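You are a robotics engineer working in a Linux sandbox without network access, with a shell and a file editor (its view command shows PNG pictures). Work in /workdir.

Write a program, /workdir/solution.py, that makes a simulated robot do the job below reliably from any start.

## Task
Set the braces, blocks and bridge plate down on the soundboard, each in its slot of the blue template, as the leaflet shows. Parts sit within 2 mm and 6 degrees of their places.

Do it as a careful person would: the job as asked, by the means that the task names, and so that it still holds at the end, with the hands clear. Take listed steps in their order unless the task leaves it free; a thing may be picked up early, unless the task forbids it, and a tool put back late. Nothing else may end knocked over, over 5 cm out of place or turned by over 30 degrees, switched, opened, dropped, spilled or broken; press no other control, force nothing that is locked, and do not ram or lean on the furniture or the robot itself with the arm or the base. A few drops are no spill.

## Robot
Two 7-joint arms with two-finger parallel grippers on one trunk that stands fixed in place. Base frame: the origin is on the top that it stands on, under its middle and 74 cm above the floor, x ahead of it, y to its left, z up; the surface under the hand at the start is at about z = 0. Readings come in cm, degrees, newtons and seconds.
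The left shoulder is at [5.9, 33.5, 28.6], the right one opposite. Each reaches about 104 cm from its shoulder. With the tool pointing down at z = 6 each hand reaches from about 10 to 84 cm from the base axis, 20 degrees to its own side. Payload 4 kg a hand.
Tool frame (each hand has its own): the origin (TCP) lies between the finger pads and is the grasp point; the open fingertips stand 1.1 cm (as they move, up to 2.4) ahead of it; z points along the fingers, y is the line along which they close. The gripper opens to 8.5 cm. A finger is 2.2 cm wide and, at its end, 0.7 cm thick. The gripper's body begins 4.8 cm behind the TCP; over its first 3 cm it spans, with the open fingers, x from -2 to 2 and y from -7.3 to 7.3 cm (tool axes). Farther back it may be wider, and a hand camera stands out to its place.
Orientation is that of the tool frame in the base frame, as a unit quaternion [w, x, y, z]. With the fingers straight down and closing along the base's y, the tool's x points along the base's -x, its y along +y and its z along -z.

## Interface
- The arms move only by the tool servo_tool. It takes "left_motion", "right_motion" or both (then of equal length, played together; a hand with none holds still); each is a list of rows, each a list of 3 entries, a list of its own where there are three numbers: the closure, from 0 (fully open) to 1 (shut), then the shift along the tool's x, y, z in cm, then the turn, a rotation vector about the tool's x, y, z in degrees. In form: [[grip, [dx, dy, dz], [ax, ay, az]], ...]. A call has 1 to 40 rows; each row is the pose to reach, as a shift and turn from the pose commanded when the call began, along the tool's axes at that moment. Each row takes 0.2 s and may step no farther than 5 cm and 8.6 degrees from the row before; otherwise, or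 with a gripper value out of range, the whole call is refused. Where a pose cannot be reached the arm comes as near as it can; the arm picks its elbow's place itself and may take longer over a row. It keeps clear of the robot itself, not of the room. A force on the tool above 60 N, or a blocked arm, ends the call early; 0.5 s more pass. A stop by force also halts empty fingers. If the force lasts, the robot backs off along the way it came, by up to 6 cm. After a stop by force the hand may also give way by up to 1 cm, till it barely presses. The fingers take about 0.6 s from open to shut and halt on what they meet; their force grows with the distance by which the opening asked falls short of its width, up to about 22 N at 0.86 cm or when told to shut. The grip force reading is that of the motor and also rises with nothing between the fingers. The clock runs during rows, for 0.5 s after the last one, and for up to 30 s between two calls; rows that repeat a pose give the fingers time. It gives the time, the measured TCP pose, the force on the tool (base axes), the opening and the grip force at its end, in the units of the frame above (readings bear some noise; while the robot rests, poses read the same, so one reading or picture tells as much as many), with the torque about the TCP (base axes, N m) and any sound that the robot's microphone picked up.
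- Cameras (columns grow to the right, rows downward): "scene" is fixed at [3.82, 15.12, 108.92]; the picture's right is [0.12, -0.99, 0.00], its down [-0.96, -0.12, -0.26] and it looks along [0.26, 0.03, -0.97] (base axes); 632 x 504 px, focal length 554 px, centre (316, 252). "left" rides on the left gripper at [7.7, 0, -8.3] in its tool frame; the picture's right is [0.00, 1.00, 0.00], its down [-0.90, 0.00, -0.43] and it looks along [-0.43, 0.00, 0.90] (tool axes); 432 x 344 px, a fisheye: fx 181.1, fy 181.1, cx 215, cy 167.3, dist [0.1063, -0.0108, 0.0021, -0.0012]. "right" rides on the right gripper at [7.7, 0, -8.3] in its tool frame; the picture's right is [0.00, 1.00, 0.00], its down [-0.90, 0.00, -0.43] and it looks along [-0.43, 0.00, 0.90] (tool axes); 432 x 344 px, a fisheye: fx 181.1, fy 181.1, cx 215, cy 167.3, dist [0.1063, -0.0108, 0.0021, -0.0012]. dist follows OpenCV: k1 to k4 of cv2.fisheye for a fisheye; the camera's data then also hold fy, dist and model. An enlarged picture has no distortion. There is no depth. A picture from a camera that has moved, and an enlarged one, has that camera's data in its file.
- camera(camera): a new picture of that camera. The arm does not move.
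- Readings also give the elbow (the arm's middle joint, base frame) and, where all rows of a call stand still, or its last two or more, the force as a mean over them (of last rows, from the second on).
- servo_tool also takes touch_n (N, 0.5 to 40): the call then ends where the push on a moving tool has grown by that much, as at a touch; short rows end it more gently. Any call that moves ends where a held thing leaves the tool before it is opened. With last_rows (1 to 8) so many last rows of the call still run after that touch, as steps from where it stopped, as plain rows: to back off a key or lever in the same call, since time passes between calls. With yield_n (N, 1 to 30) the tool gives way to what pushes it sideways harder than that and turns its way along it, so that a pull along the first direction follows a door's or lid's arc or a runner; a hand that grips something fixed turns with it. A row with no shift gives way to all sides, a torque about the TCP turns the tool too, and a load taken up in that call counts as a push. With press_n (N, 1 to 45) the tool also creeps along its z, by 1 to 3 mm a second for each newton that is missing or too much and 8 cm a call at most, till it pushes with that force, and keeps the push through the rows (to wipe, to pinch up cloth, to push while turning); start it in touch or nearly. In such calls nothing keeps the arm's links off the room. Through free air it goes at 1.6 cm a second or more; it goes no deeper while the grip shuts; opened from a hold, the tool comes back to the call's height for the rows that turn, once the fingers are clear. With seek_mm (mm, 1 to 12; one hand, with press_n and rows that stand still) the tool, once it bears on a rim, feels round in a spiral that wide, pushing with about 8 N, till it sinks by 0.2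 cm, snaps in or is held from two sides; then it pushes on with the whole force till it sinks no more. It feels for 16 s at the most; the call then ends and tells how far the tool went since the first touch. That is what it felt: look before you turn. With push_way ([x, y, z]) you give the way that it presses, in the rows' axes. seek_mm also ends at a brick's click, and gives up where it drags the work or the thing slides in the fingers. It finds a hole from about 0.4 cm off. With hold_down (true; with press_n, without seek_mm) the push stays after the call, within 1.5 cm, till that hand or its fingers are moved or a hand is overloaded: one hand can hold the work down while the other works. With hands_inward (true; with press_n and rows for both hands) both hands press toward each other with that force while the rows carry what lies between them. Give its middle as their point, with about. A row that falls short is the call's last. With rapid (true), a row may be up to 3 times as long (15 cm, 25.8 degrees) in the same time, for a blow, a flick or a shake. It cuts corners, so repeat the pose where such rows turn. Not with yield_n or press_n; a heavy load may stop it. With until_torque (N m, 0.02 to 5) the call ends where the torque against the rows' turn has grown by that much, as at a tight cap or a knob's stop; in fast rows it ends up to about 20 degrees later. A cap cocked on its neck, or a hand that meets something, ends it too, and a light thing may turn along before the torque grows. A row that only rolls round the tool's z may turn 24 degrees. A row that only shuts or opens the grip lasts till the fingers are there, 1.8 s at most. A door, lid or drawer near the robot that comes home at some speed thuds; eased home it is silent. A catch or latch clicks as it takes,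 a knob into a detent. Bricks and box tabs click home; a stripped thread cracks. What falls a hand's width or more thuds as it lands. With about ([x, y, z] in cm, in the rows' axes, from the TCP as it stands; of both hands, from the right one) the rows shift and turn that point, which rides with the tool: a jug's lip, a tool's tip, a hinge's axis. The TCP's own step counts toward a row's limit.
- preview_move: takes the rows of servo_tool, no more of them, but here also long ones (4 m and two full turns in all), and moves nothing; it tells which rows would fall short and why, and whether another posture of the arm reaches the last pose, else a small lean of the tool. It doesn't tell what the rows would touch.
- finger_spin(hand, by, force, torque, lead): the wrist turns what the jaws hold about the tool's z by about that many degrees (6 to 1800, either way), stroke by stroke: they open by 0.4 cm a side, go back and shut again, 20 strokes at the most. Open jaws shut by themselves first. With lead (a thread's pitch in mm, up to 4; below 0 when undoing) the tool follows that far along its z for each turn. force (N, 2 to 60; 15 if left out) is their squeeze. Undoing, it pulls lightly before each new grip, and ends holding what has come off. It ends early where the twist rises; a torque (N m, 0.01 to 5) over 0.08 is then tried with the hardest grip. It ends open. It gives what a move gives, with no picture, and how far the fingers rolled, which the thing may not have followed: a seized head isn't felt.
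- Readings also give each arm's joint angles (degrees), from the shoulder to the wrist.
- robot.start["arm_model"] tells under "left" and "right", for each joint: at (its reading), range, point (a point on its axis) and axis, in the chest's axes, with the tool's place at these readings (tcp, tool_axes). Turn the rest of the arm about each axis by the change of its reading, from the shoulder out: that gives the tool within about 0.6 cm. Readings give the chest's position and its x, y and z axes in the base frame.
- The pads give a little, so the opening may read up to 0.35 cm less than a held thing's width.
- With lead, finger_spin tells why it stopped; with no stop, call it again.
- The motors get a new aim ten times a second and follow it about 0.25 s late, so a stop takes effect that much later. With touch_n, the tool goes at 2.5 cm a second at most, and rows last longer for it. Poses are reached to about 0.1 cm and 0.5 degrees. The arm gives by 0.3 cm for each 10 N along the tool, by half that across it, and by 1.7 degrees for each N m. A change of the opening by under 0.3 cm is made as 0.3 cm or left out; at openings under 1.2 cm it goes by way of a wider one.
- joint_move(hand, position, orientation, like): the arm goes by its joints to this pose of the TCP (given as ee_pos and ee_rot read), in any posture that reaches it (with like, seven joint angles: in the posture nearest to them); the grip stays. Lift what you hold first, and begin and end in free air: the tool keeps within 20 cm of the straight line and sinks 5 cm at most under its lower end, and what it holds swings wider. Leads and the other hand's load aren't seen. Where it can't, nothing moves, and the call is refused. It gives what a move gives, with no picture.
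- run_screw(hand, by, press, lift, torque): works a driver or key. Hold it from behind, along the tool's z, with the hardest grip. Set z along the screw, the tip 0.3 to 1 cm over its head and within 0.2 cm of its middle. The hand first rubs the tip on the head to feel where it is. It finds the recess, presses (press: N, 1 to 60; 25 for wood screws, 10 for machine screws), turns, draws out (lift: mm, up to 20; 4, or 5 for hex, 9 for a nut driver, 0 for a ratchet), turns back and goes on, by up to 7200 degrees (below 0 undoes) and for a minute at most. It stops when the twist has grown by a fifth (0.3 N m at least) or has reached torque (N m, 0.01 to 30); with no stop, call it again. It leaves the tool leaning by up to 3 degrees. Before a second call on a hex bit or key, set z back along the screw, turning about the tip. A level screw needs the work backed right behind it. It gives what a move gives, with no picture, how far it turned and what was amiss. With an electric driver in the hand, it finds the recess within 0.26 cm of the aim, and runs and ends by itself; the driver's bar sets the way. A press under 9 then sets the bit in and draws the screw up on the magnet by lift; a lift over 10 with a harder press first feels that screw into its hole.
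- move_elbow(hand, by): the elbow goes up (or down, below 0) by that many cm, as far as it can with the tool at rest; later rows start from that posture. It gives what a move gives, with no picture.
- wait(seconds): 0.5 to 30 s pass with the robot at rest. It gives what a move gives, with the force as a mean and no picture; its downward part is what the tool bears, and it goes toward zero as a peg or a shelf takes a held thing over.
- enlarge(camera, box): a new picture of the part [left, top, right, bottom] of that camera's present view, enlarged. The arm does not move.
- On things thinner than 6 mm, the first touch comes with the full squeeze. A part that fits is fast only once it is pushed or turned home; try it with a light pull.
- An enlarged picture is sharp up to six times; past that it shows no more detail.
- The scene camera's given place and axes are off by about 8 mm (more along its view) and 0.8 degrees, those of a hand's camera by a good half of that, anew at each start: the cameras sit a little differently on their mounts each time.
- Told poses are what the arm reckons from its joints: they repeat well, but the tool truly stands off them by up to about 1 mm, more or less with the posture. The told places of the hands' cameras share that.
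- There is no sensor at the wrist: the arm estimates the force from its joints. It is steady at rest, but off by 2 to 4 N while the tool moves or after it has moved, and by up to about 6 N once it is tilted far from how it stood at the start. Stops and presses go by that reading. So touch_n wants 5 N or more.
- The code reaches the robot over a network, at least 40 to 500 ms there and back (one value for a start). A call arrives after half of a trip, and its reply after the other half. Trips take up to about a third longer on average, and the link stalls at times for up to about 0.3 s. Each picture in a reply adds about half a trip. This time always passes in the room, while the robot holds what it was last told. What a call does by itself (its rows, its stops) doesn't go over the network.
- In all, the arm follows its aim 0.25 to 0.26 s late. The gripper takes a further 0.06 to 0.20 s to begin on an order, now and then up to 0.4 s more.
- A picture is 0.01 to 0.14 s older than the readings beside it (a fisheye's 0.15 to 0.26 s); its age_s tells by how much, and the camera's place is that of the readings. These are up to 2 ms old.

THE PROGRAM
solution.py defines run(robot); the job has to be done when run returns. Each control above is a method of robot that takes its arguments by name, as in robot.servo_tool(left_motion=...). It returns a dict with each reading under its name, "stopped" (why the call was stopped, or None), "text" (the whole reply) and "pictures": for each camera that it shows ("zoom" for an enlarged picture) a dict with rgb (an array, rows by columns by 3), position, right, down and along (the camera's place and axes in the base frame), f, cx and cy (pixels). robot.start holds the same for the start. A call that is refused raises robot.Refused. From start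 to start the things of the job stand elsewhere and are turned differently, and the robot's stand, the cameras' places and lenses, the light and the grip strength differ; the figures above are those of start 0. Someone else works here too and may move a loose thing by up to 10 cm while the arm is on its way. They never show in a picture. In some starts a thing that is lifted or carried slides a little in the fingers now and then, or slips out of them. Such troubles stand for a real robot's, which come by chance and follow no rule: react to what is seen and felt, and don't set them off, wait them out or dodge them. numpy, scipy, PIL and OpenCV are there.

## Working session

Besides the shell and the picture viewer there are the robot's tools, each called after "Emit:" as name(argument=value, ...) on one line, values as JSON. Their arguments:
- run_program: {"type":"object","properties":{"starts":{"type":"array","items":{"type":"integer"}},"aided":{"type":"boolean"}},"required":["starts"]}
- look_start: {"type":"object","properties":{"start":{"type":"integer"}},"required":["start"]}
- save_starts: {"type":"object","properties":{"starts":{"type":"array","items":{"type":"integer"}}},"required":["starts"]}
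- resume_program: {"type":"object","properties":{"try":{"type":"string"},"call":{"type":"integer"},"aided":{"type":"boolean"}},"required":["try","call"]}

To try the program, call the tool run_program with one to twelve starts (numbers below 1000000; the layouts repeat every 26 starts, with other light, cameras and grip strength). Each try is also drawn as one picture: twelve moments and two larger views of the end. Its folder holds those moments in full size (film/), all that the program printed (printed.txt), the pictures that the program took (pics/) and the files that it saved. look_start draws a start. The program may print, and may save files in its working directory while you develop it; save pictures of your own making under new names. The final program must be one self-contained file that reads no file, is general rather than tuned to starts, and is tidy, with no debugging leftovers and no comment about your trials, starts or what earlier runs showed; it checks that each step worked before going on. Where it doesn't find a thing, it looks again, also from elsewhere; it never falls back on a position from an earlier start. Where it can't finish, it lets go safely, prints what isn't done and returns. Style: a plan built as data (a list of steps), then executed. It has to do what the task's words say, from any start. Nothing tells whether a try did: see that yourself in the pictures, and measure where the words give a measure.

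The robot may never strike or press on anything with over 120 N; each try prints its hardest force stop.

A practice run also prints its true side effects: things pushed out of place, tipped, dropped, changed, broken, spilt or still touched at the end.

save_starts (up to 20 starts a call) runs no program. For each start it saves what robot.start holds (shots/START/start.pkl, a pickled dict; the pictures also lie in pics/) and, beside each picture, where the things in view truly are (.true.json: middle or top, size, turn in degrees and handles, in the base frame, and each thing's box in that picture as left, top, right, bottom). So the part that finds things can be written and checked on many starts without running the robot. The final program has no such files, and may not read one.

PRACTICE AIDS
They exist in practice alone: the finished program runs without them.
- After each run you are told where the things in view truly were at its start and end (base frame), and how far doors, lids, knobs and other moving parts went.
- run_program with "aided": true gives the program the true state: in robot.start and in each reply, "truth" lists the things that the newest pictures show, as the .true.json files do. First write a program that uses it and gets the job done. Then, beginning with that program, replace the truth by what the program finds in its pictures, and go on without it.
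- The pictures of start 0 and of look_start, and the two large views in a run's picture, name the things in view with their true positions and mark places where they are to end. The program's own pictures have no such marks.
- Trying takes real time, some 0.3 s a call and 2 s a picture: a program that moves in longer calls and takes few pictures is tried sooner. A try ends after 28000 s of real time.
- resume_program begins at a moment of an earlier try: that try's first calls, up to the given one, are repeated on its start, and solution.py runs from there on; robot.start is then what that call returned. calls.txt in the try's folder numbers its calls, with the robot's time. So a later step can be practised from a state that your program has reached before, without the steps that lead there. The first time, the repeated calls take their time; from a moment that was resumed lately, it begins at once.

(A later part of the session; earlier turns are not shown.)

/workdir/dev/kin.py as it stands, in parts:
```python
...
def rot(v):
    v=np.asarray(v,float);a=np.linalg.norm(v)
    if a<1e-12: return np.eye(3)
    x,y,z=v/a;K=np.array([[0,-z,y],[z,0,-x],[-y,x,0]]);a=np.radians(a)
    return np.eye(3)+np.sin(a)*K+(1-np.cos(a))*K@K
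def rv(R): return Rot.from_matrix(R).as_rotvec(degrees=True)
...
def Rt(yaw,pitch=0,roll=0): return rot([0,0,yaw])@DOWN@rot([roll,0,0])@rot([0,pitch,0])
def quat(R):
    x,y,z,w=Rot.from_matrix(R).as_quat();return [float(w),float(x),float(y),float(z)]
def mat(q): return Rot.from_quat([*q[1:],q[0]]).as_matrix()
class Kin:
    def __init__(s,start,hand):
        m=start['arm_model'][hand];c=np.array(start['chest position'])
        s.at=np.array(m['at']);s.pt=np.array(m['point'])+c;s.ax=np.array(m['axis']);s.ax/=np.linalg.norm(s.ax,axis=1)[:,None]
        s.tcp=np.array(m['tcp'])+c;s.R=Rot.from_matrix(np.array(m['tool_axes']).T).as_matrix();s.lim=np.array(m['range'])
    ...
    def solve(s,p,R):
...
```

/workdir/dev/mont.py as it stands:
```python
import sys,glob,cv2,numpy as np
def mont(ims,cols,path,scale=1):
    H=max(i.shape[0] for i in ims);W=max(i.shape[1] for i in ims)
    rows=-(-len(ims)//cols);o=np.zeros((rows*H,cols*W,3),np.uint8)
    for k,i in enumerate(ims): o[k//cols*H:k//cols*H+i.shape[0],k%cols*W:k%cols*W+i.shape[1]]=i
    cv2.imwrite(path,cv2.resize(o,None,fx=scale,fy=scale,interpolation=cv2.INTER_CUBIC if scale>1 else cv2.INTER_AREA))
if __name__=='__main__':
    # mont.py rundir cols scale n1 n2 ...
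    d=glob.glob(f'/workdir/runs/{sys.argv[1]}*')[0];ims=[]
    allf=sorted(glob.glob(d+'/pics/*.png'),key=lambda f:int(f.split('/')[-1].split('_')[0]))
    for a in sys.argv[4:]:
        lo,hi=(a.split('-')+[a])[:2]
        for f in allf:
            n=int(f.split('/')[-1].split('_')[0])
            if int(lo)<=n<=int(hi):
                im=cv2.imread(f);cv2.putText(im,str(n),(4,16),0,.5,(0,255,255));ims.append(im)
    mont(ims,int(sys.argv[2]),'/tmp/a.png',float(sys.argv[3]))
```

View /tmp/a.png

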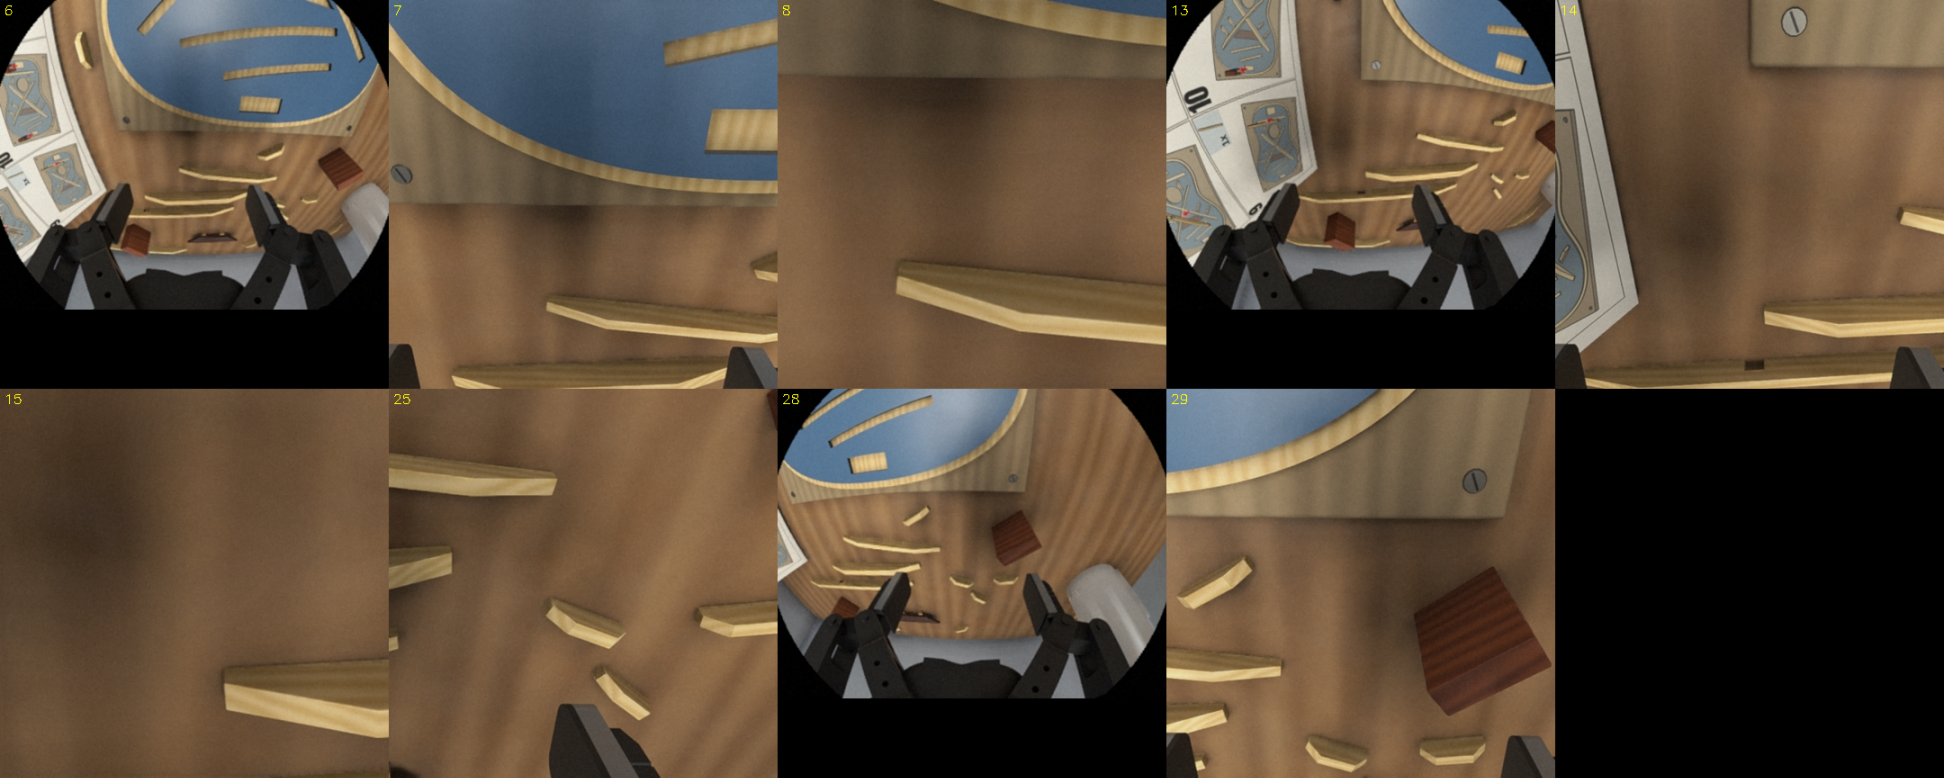

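```bash
cd /workdir; python3 dev/mont.py 007 5 0.9 65-90
```

```text
(no output)
```

View /tmp/a.png

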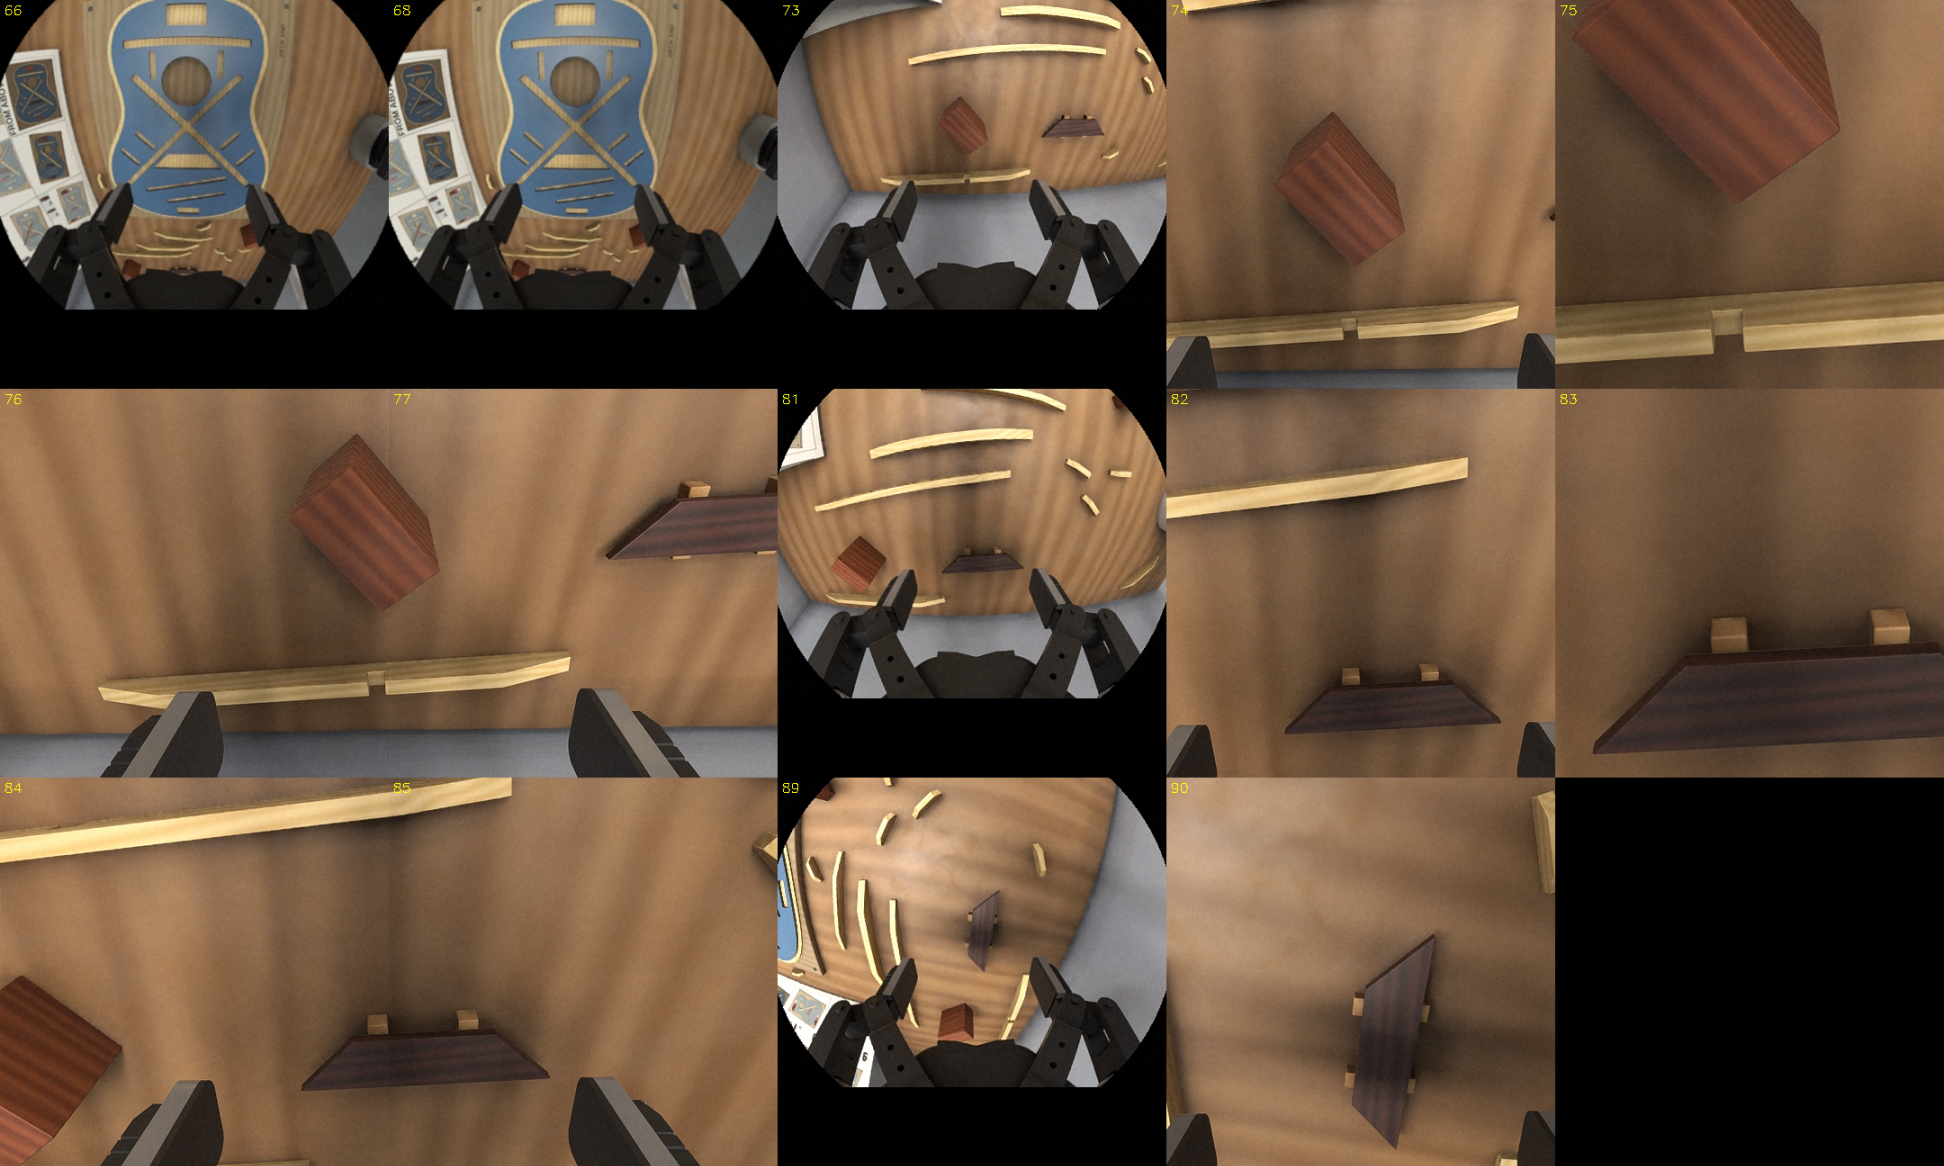

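```bash
cd /workdir; cat > dev/side.py <<'E'
import pickle,numpy as np,cv2,sys
sys.path.insert(0,'dev');from kin import *;from mont import mont
log=pickle.load(open('runs/007_start0/log.pkl','rb'))
print(len(log))
m=np.array([0.388,-0.167,-0.08,-0.468,-0.303,-0.423])
def proj(p,P,m):
    R=Rot.from_matrix(np.c_[p['right'],p['down'],p['along']]).as_matrix();c=p['position']+R@m[:3];R=R@rot(m[3:])
    d=(P-c)@R
    return p['cx']+p['f']*d[...,0]/d[...,2],p['cy']+p['f']*d[...,1]/d[...,2]
out=[]
def side(i,c,yaw,w,x0,x1,m=m,res=0.0125):
    R=rot([0,0,yaw]);p=log[i]
    s=np.sign((p['position']-[*c,0])@R[:,1])
    xs=np.arange(x0,x1,res);zs=np.arange(2.4,-.4,-res);Z,X=np.meshgrid(zs,xs,indexing='ij')
    P=np.stack([X,X*0+s*w/2,Z],-1)@R.T+[*c,0]
    u,v=proj(p,P,m);im=cv2.remap(p['rgb'],u.astype('f4'),v.astype('f4'),cv2.INTER_CUBIC)[:,:,::-1].copy()
    im=cv2.convertScaleAbs(im,alpha=1.3)
    for x in range(int(x0),int(x1)+1):
        for z in np.arange(0,2.1,.5): cv2.circle(im,(int((x-x0)/res),int((2.4-z)/res)),1,(255,0,0),-1)
        cv2.putText(im,str(x),(int((x-x0)/res),12),0,.4,(255,255,0))
    out.append(im)
side(3,(36.9,24.3),-6,.6,-8,14);side(6,(41.2,28.7),5,.9,-9,13);side(8,(47.1,33.1),6,.7,-8,14);side(9,(47.1,33.1),6,.7,-13,9)
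side(14,(21.8,30.3),7,.6,-3,3);side(16,(21.8,30.3),7,.6,-3,3);side(23,(54.9,50.4),4,.9,-9,13,m*0)
mont(out,1,'/tmp/a.png')
E
python3 dev/side.py
```

```text
35
```

View /tmp/a.png

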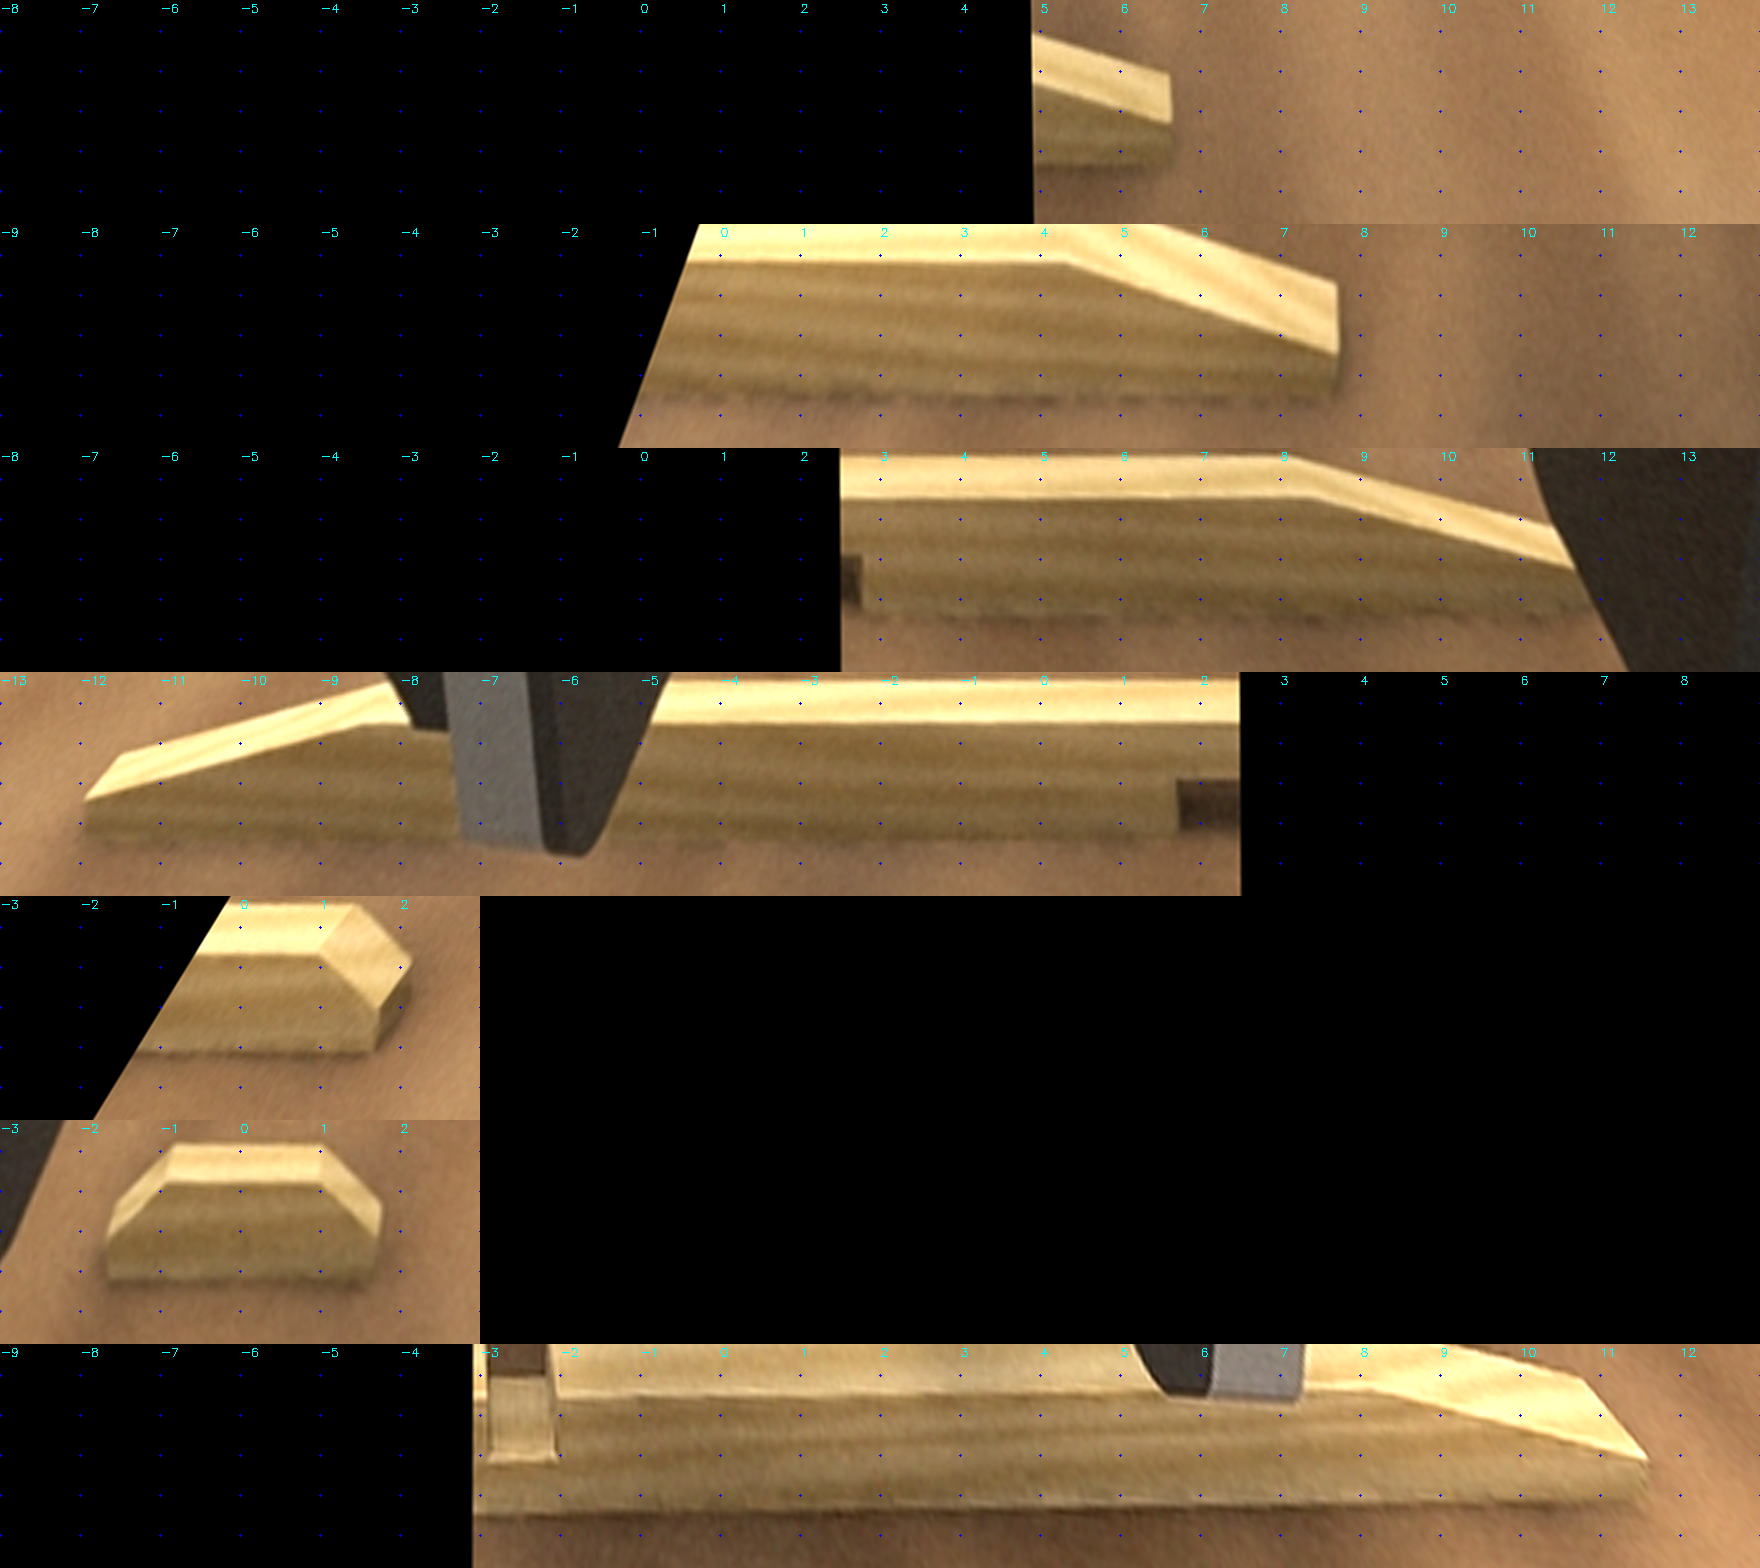

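```bash
cd /workdir; cat > solution.py <<'E'
import numpy as np, sys, pickle
sys.path.insert(0,'/workdir/dev')
from kin import *
np.set_printoptions(precision=3,suppress=True,linewidth=200)
def run(robot):
    K={h:Kin(robot.start,h) for h in('left','right')}
    log=[];S={'r':robot.start,'g':0}
    h='right'
    def go(h,p,R):
        q=K[h].solve(np.array(p,float),R)
        S['r']=r=robot.joint_move(hand=h,position=list(map(float,p)),orientation=quat(R),like=list(map(float,q)))
        S['p']=np.array(p,float);S['R']=R
    def mv(p,R=None,g=None,n=None,**k):
        if R is None:R=S['R']
        if g is not None:S['g']=g
        d=S['R'].T@(np.array(p)-S['p']);a=rv(S['R'].T@R);n=n or int(max(1,np.linalg.norm(d)/1.5+1,np.linalg.norm(a)/5+1))
        S['r']=r=robot.servo_tool(right_motion=[[S['g'],list(d*i/n),list(a*i/n)] for i in range(1,n+1)],**k)
        S['p']=np.array(p,float);S['R']=R
        if r['stopped']: S['p']=np.array(r['right_ee_pos']);S['R']=mat(r['right_ee_rot'])
        print(np.round(p,2),r['right_ee_pos'],np.round(rv(mat(r['right_ee_rot'])@R.T),2),r['right_force'],r['right_wrist_torque'],r['right_gripper_width'],r['right_grasp_force'],r['stopped'],r['clock'],[l for l in r['text'].split('\n') if 'sound' in l or 'hear' in l])
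    def shots(boxes):
        robot.wait(seconds=.5)
        log.append(robot.camera(camera=h)['pictures'][h])
        for b in boxes: log.append(robot.enlarge(camera=h,box=b)['pictures']['zoom'])
    go('left',[22,43,45],Rt(150))
    go(h,[20,0,8],Rt(-30));mv([20,0,4],g=.9);mv([20,0,2],touch_n=5,n=10);mv([20,0,8])
    B=np.array([35.725,-1.189]);ba=-90.13
    def job(c,yaw,z,w,uv,ang,boxes):
        go(h,[*c,12],Rt(yaw));mv([*c,12],g=1-(w+1.3)/8.5);mv([*c,z+2]);mv([*c,z]);shots(boxes[:1]);mv([*c,z],g=1);shots(boxes[:1]);mv([*c,10])
        t=B+rot([0,0,ba])[:2,:2]@uv
        go(h,[*t,10],Rt(ang+ba));mv([*t,z+2.5]);shots(boxes)
        mv([*t,z+1.2],touch_n=6,n=10);shots(boxes[:1]);p=S['p'];mv(p,g=1-(w+1.3)/8.5);mv(p+[0,0,3]);shots(boxes[:1]);mv(p+[0,0,8])
    job([32.5,20.7],29,2.95,.6,[8.06,4.16],0,[[155,110,275,230],[175,130,255,210]])
    job([47.1,33.1],6,3.0,.7,[-1.6,1.6],-45+180,[[155,110,275,230],[155,0,275,120],[100,0,330,230]])
    job([22.5,21.7],37,5.5,1.4,[-15.815,0],90,[[155,110,275,230],[135,80,295,240]])
    pickle.dump(log,open('log.pkl','wb'))
E
python3 - <<'E'
import sys,pickle;sys.path.insert(0,'dev')
from kin import *
st=pickle.load(open('shots/0/start.pkl','rb'))
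k=Kin(st,'right')
for p,y in(([47.1,33.1,3],6),([47.1,33.1,12],6),([32.5,20.7,3],29),([22.5,21.7,5],37)): print(k.solve(np.array(p),Rt(y)))
E
```

```text
None
None
[6.36305528e+01 5.52366624e+01 0.00000000e+00 7.11399575e+01
 4.16622618e-03 5.36251925e+01 1.45363406e+02]
[7.31036427e+01 5.04419737e+01 0.00000000e+00 7.77805259e+01
 4.11751116e-03 5.17807511e+01 1.43890090e+02]
```

```bash
cd /workdir; sed -i "s/job(\[47.1,33.1\],6,3.0,.7,\[-1.6,1.6\],-45+180,/job([41.2,28.7],5,3.0,.9,[10.915,0],90,/; s/go(h,\[\*c,12\],Rt(yaw));mv(\[\*c,12\]/go(h,[*c,10],Rt(yaw));mv([*c,10]/" solution.py
```

```text
(no output)
```

Emit:
run_program(starts=[0], aided=true)

```text
start 0: the program ran to its end; ended at 102 s after 90 calls; force stops 0; side effects: none; picture: runs/008_start0/film.png
truly, at the start (base frame, cm): wide cross brace middle [54.9, 50.4, 0.8], turned -176.0 degrees; slim cross brace middle [47.1, 33.1, 0.8], turned 6.0 degrees; transverse bar middle [41.2, 28.7, 0.9], turned 5.0 degrees; long tone bar middle [36.9, 24.3, 0.7], turned -6.0 degrees; short tone bar middle [7.1, 46.7, 0.7], turned -133.0 degrees; short brace middle [51.7, 9.5, 0.7], turned 95.0 degrees; short brace middle [21.8, 30.3, 0.7], turned -173.0 degrees; short brace middle [25.2, 34.7, 0.7], turned -39.0 degrees; short brace middle [28.7, 46.5, 0.7], turned 26.0 degrees; short brace middle [32.5, 20.7, 0.7], turned 29.0 degrees; short brace middle [27.9, 30.7, 0.7], turned -22.0 degrees; neck block middle [52.8, 41.1, 2.5], turned 39.0 degrees; tail block middle [22.5, 21.7, 2.5], turned -53.0 degrees; bridge plate middle [37.7, 42.0, 1.1], turned -87.0 degrees; leaflet middle [64.6, 7.4, 13.3], turned -90.0 degrees; plate rest middle [37.7, 42.0, 0.4], turned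 -87.0 degrees
truly, at the end (base frame, cm): wide cross brace middle [54.9, 50.4, 0.8], turned -176.0 degrees; slim cross brace middle [47.1, 33.1, 0.8], turned 6.0 degrees; transverse bar middle [35.7, -12.1, 2.3], turned 0.0 degrees; long tone bar middle [36.9, 24.3, 0.7], turned -6.0 degrees; short tone bar middle [7.1, 46.7, 0.7], turned -133.0 degrees; short brace middle [51.7, 9.5, 0.7], turned 95.0 degrees; short brace middle [21.8, 30.3, 0.7], turned -173.0 degrees; short brace middle [25.2, 34.7, 0.7], turned -39.0 degrees; short brace middle [28.7, 46.5, 0.7], turned 26.0 degrees; short brace middle [39.8, -9.2, 2.1], turned -90.0 degrees; short brace middle [27.9, 30.7, 0.7], turned -22.0 degrees; neck block middle [52.8, 41.1, 2.5], turned 39.0 degrees; tail block middle [35.7, 14.6, 4.1], turned -89.0 degrees; bridge plate middle [37.7, 42.0, 1.1], turned -87.0 degrees; leaflet middle [64.6, 7.4, 13.3], turned -90.0 degrees; plate rest middle [37.7, 42.0, 0.4], turned -87.0 degrees
-0.2, -0.5, 0.8] [0.1, 0.02, 0.03] 2.21 0.0 None 56.2 []
[41.2 28.7  3. ] [41.16, 28.65, 2.95] [-0.24  0.33 -0.19] [0.9, -0.2, 0.2] [0.0, 0.11, 0.09] 2.21 0.1 None 57.2 []
[41.2 28.7  3. ] [41.19, 28.68, 3.0] [-0.24  0.22 -0.19] [1.1, 0.3, 0.4] [-0.1, 0.13, 0.06] 0.87 21.8 None 59.6 []
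[41.2 28.7 10. ] [41.2, 28.72, 10.05] [-0.24  0.33 -0.19] [0.0, 0.0, 0.0] [-0.03, 0.06, 0.01] 0.87 21.6 None 62.3 []
[ 35.7 -12.1   5.5] [35.69, -12.07, 5.48] [0.   0.   0.02] [0.4, -0.1, 0.8] [-0.05, 0.07, 0.03] 0.87 21.5 None 68.7 []
[ 35.7 -12.1   4.2] [35.73, -12.08, 4.46] [0.   0.11 0.02] [1.0, 0.6, 3.0] [-0.17, 0.18, 0.0] 0.87 21.8 stopped in row 10 (right hand): the force on the tool changed by as much as was asked; the commanded pose now lies on the row's line, as far along as the tool got 72.9 []
[ 35.73 -12.08   4.46] [35.72, -12.08, 4.45] [0. 0. 0.] [0.7, 0.8, 2.3] [-0.19, 0.12, 0.0] 2.21 0.0 None 75.0 []
[ 35.73 -12.08   7.46] [35.7, -12.1, 7.5] [-0.   -0.11 -0.  ] [0.9, 0.4, -0.5] [-0.05, 0.1, -0.03] 2.21 0.0 None 76.2 []
[ 35.73 -12.08  12.46] [35.72, -12.1, 12.49] [-0.   -0.11 -0.  ] [-0.3, -0.3, -0.8] [0.01, 0.03, 0.02] 2.21 0.1 None 78.8 []
[22.5 21.7 10. ] [22.49, 21.69, 9.97] [-0.25  0.04 -0.17] [0.1, -0.1, 1.0] [0.06, -0.08, -0.08] 2.72 0.1 None 82.7 []
[22.5 21.7  7.5] [22.51, 21.72, 7.47] [-0.25  0.04 -0.28] [-0.6, -0.4, 2.1] [0.09, -0.14, 0.0] 2.72 0.1 None 83.7 []
[22.5 21.7  5.5] [22.44, 21.66, 5.47] [-0.25  0.04 -0.17] [0.8, 0.0, 0.7] [0.02, 0.14, 0.1] 2.72 0.0 None 84.6 []
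[22.5 21.7  5.5] [22.44, 21.67, 5.51] [-0.25  0.04 -0.17] [0.8, 0.1, 0.9] [-0.01, 0.12, 0.06] 1.4 22.0 None 87.0 []
[22.5 21.7 10. ] [22.55, 21.66, 10.05] [ 0.    0.   -0.17] [-0.5, 0.5, -0.7] [-0.04, -0.09, 0.14] 1.4 22.0 None 89.6 []
[35.76 14.63  8.  ] [35.73, 14.62, 8.01] [0.   0.   0.36] [0.4, 0.4, 0.9] [-0.06, 0.12, 0.12] 1.4 21.8 None 92.5 []
[35.76 14.63  6.7 ] [35.77, 14.7, 7.36] [0.   0.   0.36] [-0.4, -1.0, 3.1] [0.09, 0.08, 0.08] 1.4 22.0 stopped in row 9 (right hand): the force on the tool changed by as much as was asked; the commanded pose now lies on the row's line, as far along as the tool got 96.2 []
[35.77 14.7   7.36] [35.76, 14.69, 7.35] [ 0.    0.   -0.57] [-0.5, -0.2, 1.4] [0.04, -0.04, 0.02] 2.72 0.1 None 98.4 []
[35.77 14.7  10.36] [35.79, 14.62, 10.38] [ 0.11 -0.11 -0.57] [-0.1, 1.3, -0.3] [-0.26, 0.03, -0.06] 2.72 0.0 None 99.5 []
[35.77 14.7  15.36] [35.78, 14.61, 15.35] [ 0.11 -0.11 -0.69] [-1.1, -0.7, -0.6] [0.14, -0.14, -0.14] 2.72 0.0 None 102.1 []
```

```bash
cd /workdir; head -18 runs/008_start0/printed.txt | cut -c1-220; python3 - <<'E'
import sys,pickle;sys.path.insert(0,'dev')
from mont import mont
log=pickle.load(open('runs/008_start0/log.pkl','rb'))
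print(len(log),[ (i,round(p['f']),p['cx'],p['cy']) for i,p in enumerate(log)])
mont([log[i]['rgb'][:,:,::-1] for i in (1,3,4,5,6,8,10,14,15,16,17,18,20,22,26,27,28,29,31,33)],5,'/tmp/a.png',.92)
E
```

```text
[20  0  4] [19.98, -0.01, 3.98] [-0.19  0.17  0.2 ] [0.7, -0.3, 1.1] [-0.08, 0.13, 0.05] 0.87 0.1 None 15.9 []
[20  0  2] [20.02, 0.03, 2.45] [-0.22  0.06  0.2 ] [0.0, -0.3, 1.7] [-0.01, -0.07, -0.06] 0.87 0.0 stopped in row 10 (right hand): the force on the tool changed by as much as was asked; the commanded pose now lies on the
[20  0  8] [19.99, -0.05, 8.02] [ 0.14  0.08 -0.11] [-0.4, 0.0, -0.5] [0.0, 0.04, 0.13] 0.87 0.1 None 19.8 []
[32.5 20.7 10. ] [32.5, 20.69, 10.0] [-0.14  0.08  0.07] [-0.9, 0.0, 0.6] [-0.02, -0.08, -0.03] 1.88 0.1 None 24.9 []
[32.5  20.7   4.95] [32.5, 20.74, 4.94] [-0.14  0.08 -0.04] [-0.6, -0.5, 1.3] [0.06, -0.05, 0.06] 1.88 0.1 None 26.3 []
[32.5  20.7   2.95] [32.52, 20.68, 2.94] [-0.14  0.08  0.07] [-1.3, -0.3, 1.1] [0.1, -0.07, -0.02] 1.88 0.1 None 27.2 []
[32.5  20.7   2.95] [32.52, 20.68, 2.97] [-0.14  0.08  0.07] [-1.1, -0.5, 0.6] [0.12, -0.04, -0.03] 0.59 20.9 None 29.8 []
[32.5 20.7 10. ] [32.51, 20.74, 10.04] [-0.14  0.08 -0.04] [1.2, 0.2, -0.2] [-0.11, 0.23, 0.03] 0.59 21.1 None 32.6 []
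[39.87 -9.26  5.45] [39.87, -9.26, 5.43] [ 0.16 -0.   -0.03] [0.8, -0.2, 0.9] [0.02, 0.16, -0.06] 0.59 20.7 None 39.3 []
[39.87 -9.26  4.15] [39.83, -9.22, 4.39] [ 0.16 -0.   -0.03] [-1.7, 0.2, 1.7] [0.0, -0.24, 0.03] 0.59 21.0 stopped in row 10 (right hand): the force on the tool changed by as much as was asked; the commanded pose now lie
[39.83 -9.22  4.39] [39.84, -9.21, 4.39] [0. 0. 0.] [-1.7, 0.3, 1.5] [-0.02, -0.24, 0.05] 1.88 0.2 None 45.4 []
[39.83 -9.22  7.39] [39.86, -9.28, 7.43] [ 0.08 -0.08 -0.  ] [-0.8, -0.1, -1.5] [0.08, -0.11, -0.06] 1.88 0.0 None 46.5 []
[39.83 -9.22 12.39] [39.86, -9.21, 12.4] [ 0.08 -0.08 -0.  ] [-0.4, -0.5, -0.6] [0.15, -0.05, -0.03] 1.88 0.0 None 49.1 []
[41.2 28.7 10. ] [41.17, 28.73, 9.95] [-0.24  0.22 -0.19] [1.1, -1.3, 1.1] [0.23, 0.15, -0.18] 2.21 0.0 None 54.9 []
[41.2 28.7  5. ] [41.19, 28.69, 4.95] [-0.24  0.33 -0.19] [-0.2, -0.5, 0.8] [0.1, 0.02, 0.03] 2.21 0.0 None 56.2 []
[41.2 28.7  3. ] [41.16, 28.65, 2.95] [-0.24  0.33 -0.19] [0.9, -0.2, 0.2] [0.0, 0.11, 0.09] 2.21 0.1 None 57.2 []
[41.2 28.7  3. ] [41.19, 28.68, 3.0] [-0.24  0.22 -0.19] [1.1, 0.3, 0.4] [-0.1, 0.13, 0.06] 0.87 21.8 None 59.6 []
[41.2 28.7 10. ] [41.2, 28.72, 10.05] [-0.24  0.33 -0.19] [0.0, 0.0, 0.0] [-0.03, 0.06, 0.01] 0.87 21.6 None 62.3 []
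34 [(0, 181, 215.0, 167.3), (1, 617, 215.8, 205.7), (2, 181, 215.0, 167.3), (3, 617, 215.8, 205.7), (4, 181, 215.0, 167.3), (5, 617, 215.8, 205.7), (6, 955, 215.8, 201.0), (7, 181, 215.0, 167.3), (8, 617, 215.8, 205.7), (9, 181, 215.0, 167.3), (10, 617, 215.8, 205.7), (11, 181, 215.0, 167.3), (12, 617, 215.8, 205.7), (13, 181, 215.0, 167.3), (14, 617, 215.8, 205.7), (15, 181, 215.0, 167.3), (16, 617, 215.8, 205.7), (17, 460, 215.8, 553.9), (18, 234, 215.8, 326.6), (19, 181, 215.0, 167.3), (20, 617, 215.8, 205.7), (21, 181, 215.0, 167.3), (22, 617, 215.8, 205.7), (23, 181, 215.0, 167.3), (24, 617, 215.8, 205.7), (25, 181, 215.0, 167.3), (26, 617, 215.8, 205.7), (27, 181, 215.0, 167.3), (28, 617, 215.8, 205.7), (29, 440, 215.8, 237.3), (30, 181, 215.0, 167.3), (31, 617, 215.8, 205.7), (32, 181, 215.0, 167.3), (33, 617, 215.8, 205.7)]
```

View /tmp/a.png

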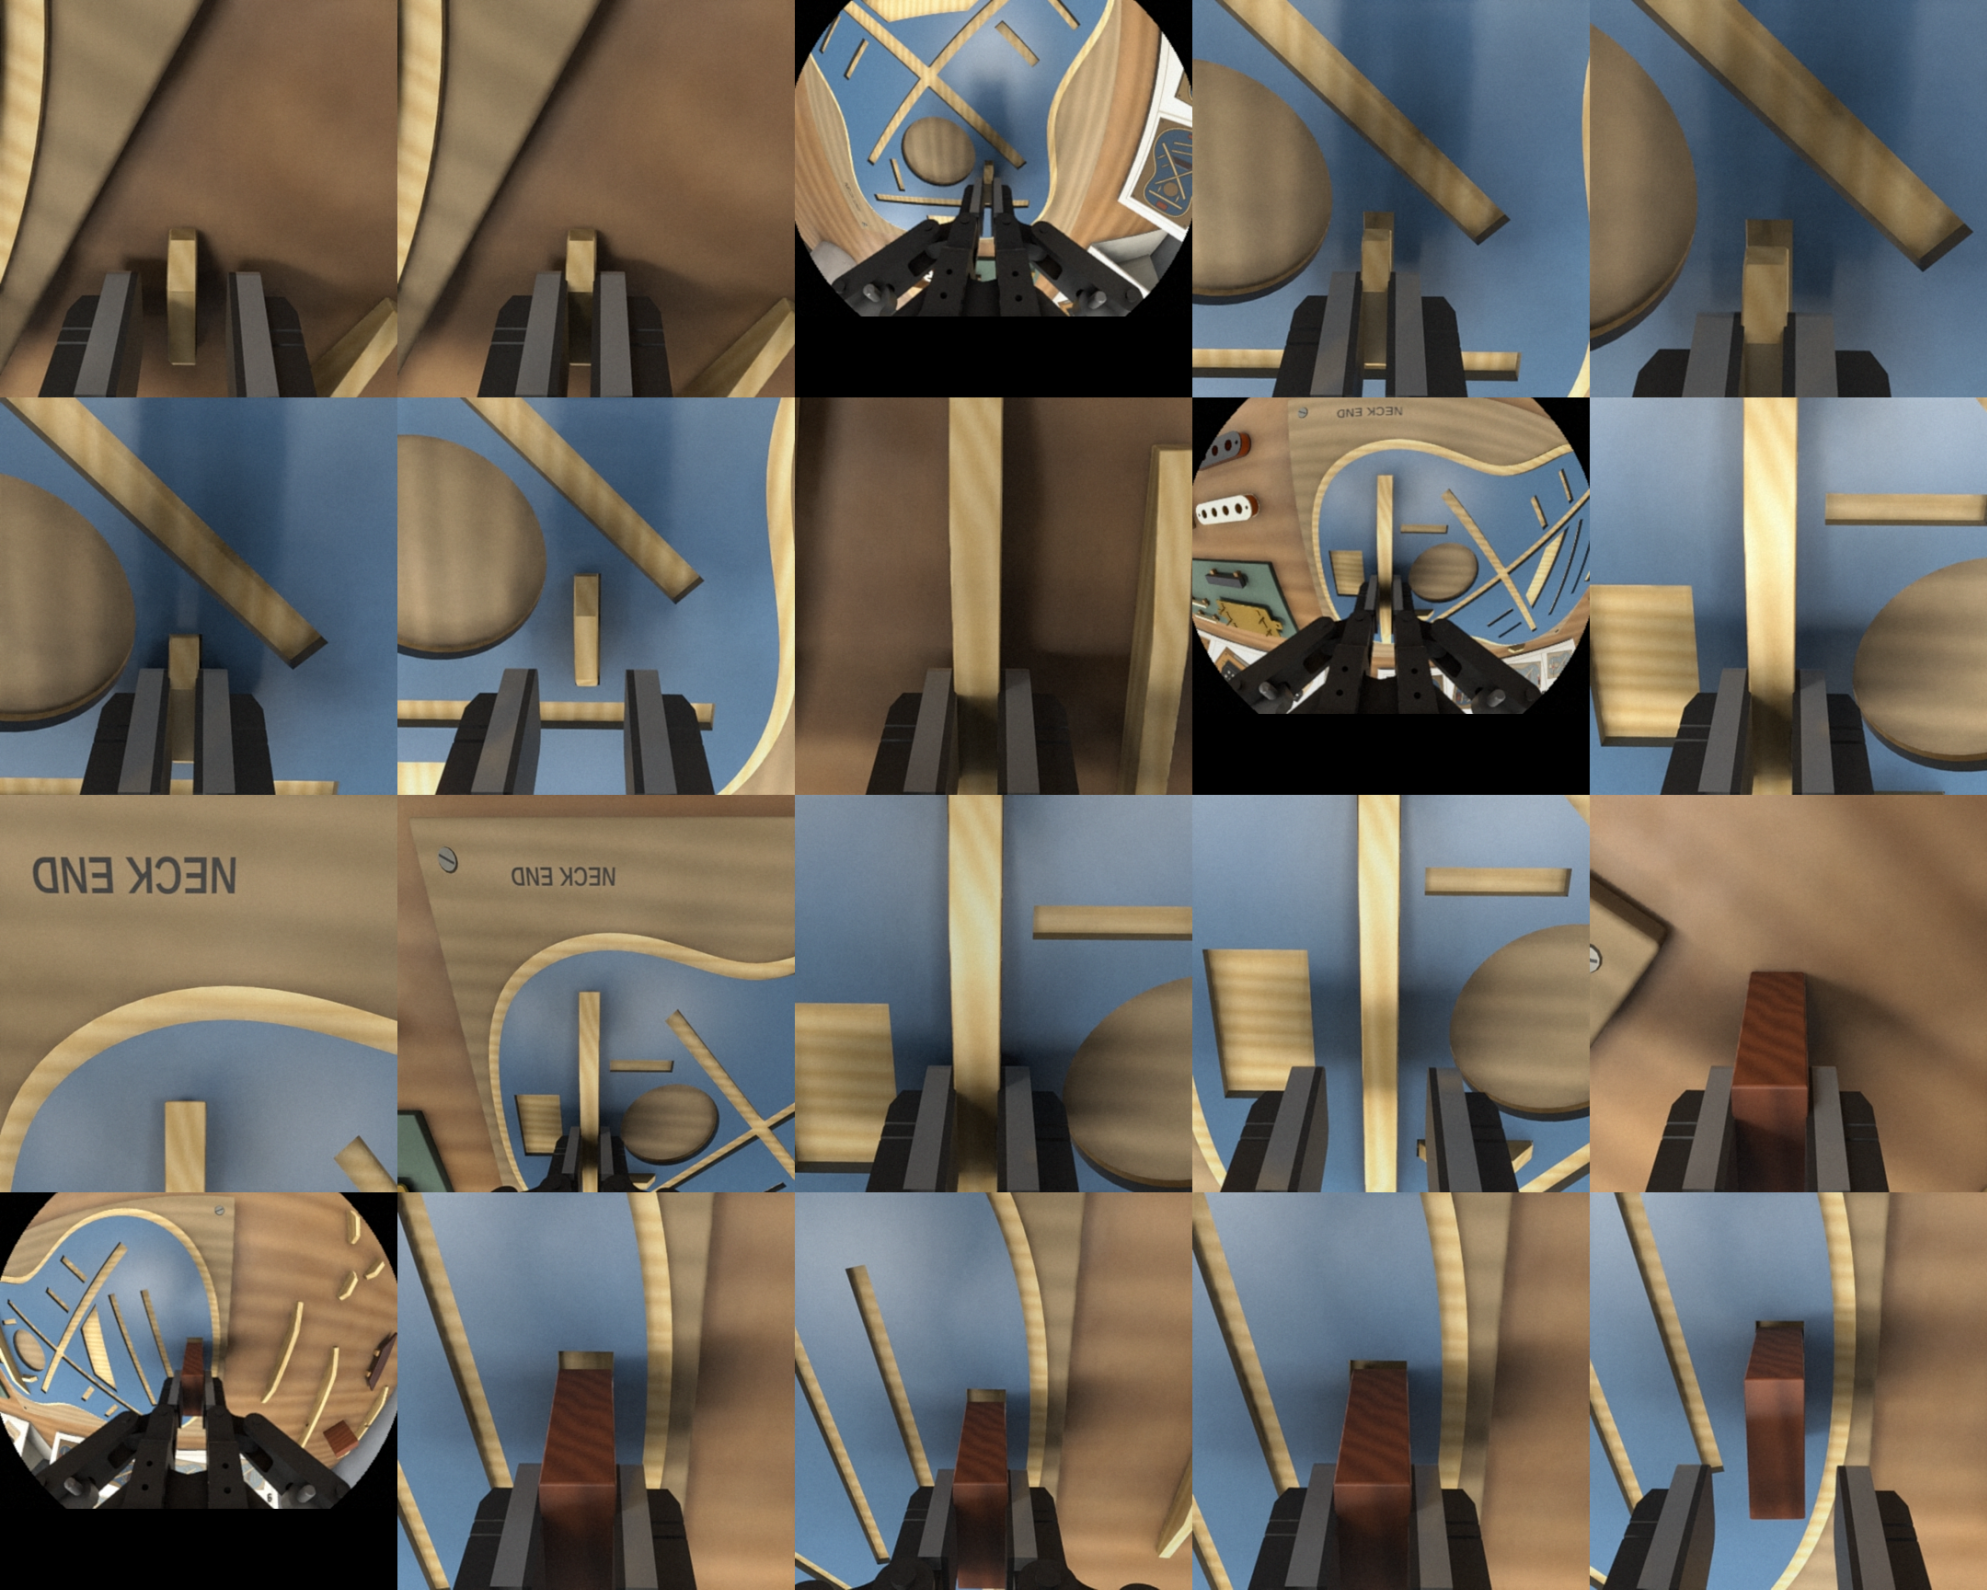

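```bash
cd /workdir; cat > solution.py <<'E'
import numpy as np, sys, pickle
sys.path.insert(0,'/workdir/dev')
from kin import *
np.set_printoptions(precision=2,suppress=True,linewidth=200)
def run(robot):
    K={h:Kin(robot.start,h) for h in('left','right')}
    log=[];S={}
    sc=robot.start['pictures']['scene']
    def zoom(P,half):
        d=np.array(P)-sc['position'];u=sc['cx']+sc['f']*(d@sc['right'])/(d@sc['along']);v=sc['cy']+sc['f']*(d@sc['down'])/(d@sc['along']);k=half*sc['f']/(d@sc['along'])
        r=robot.enlarge(camera='scene',box=[int(max(0,u-k*1.25)),int(max(0,v-k)),int(min(632,u+k*1.25)),int(min(504,v+k))]);log.append((r['pictures']['zoom'],dict(S['r'])))
    def go(h,p,R):
        q=K[h].solve(np.array(p,float),R)
        try:
            S['r']=r=robot.joint_move(hand=h,position=list(map(float,p)),orientation=quat(R),like=list(map(float,q)))
        except robot.Refused as e: print('refused',e);return
        S['p']=np.array(p,float);S['R']=R;print(h,p,q,r[h+'_joint angles'],r['clock'])
    def prev(h,p,R=None):
        if R is None:R=S['R']
        d=S['R'].T@(np.array(p)-S['p']);a=rv(S['R'].T@R)
        print('  preview',p,robot.preview_move(**{h+'_motion':[[.8,list(d),list(a)]]})['text'])
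    go('right',[35,-20,15],Rt(0));zoom([33,-20,26],16)
    r=robot.camera(camera='right');print(list(r));print(r['text'])
    go('right',[35,-20,15],Rt(90));zoom([33,-20,26],16)
    S['r']=robot.servo_tool(right_motion=[[.8,[0,0,0],[0,0,0]]]);zoom([33,-20,26],16)
    go('right',[40,-10,30],Rt(90));zoom([0,0,15],20);zoom([6,-33,15],20)
    # servo: how the elbow behaves
    for i in range(3):
        r=robot.servo_tool(right_motion=[[.8,[0,0,0],[0,0,-8*k]] for k in range(1,11)]);print(r['right_joint angles'],r['right_elbow'],r['clock'])
    go('left',[30,40,45],Rt(150))
    go('right',[20,0,15],Rt(90))
    for x in (14,12,10,8,6): prev('right',[x,0,3])
    go('right',[20,15,15],Rt(90))
    for y in (18,20,22,24,26): prev('right',[6,y,3],Rt(90,0))
    for y in (22,24,26,27,28): prev('right',[6,y,3],Rt(-90+360-1,25))
    go('right',[30,-25,25],Rt(90))
    go('left',[30,33,15],Rt(180,-25))
    for x in (20,18,16,14,13,12,11): prev('left',[x,33,3],Rt(180,-40))
    pickle.dump(log,open('log.pkl','wb'))
E
```

```text
(no output)
```

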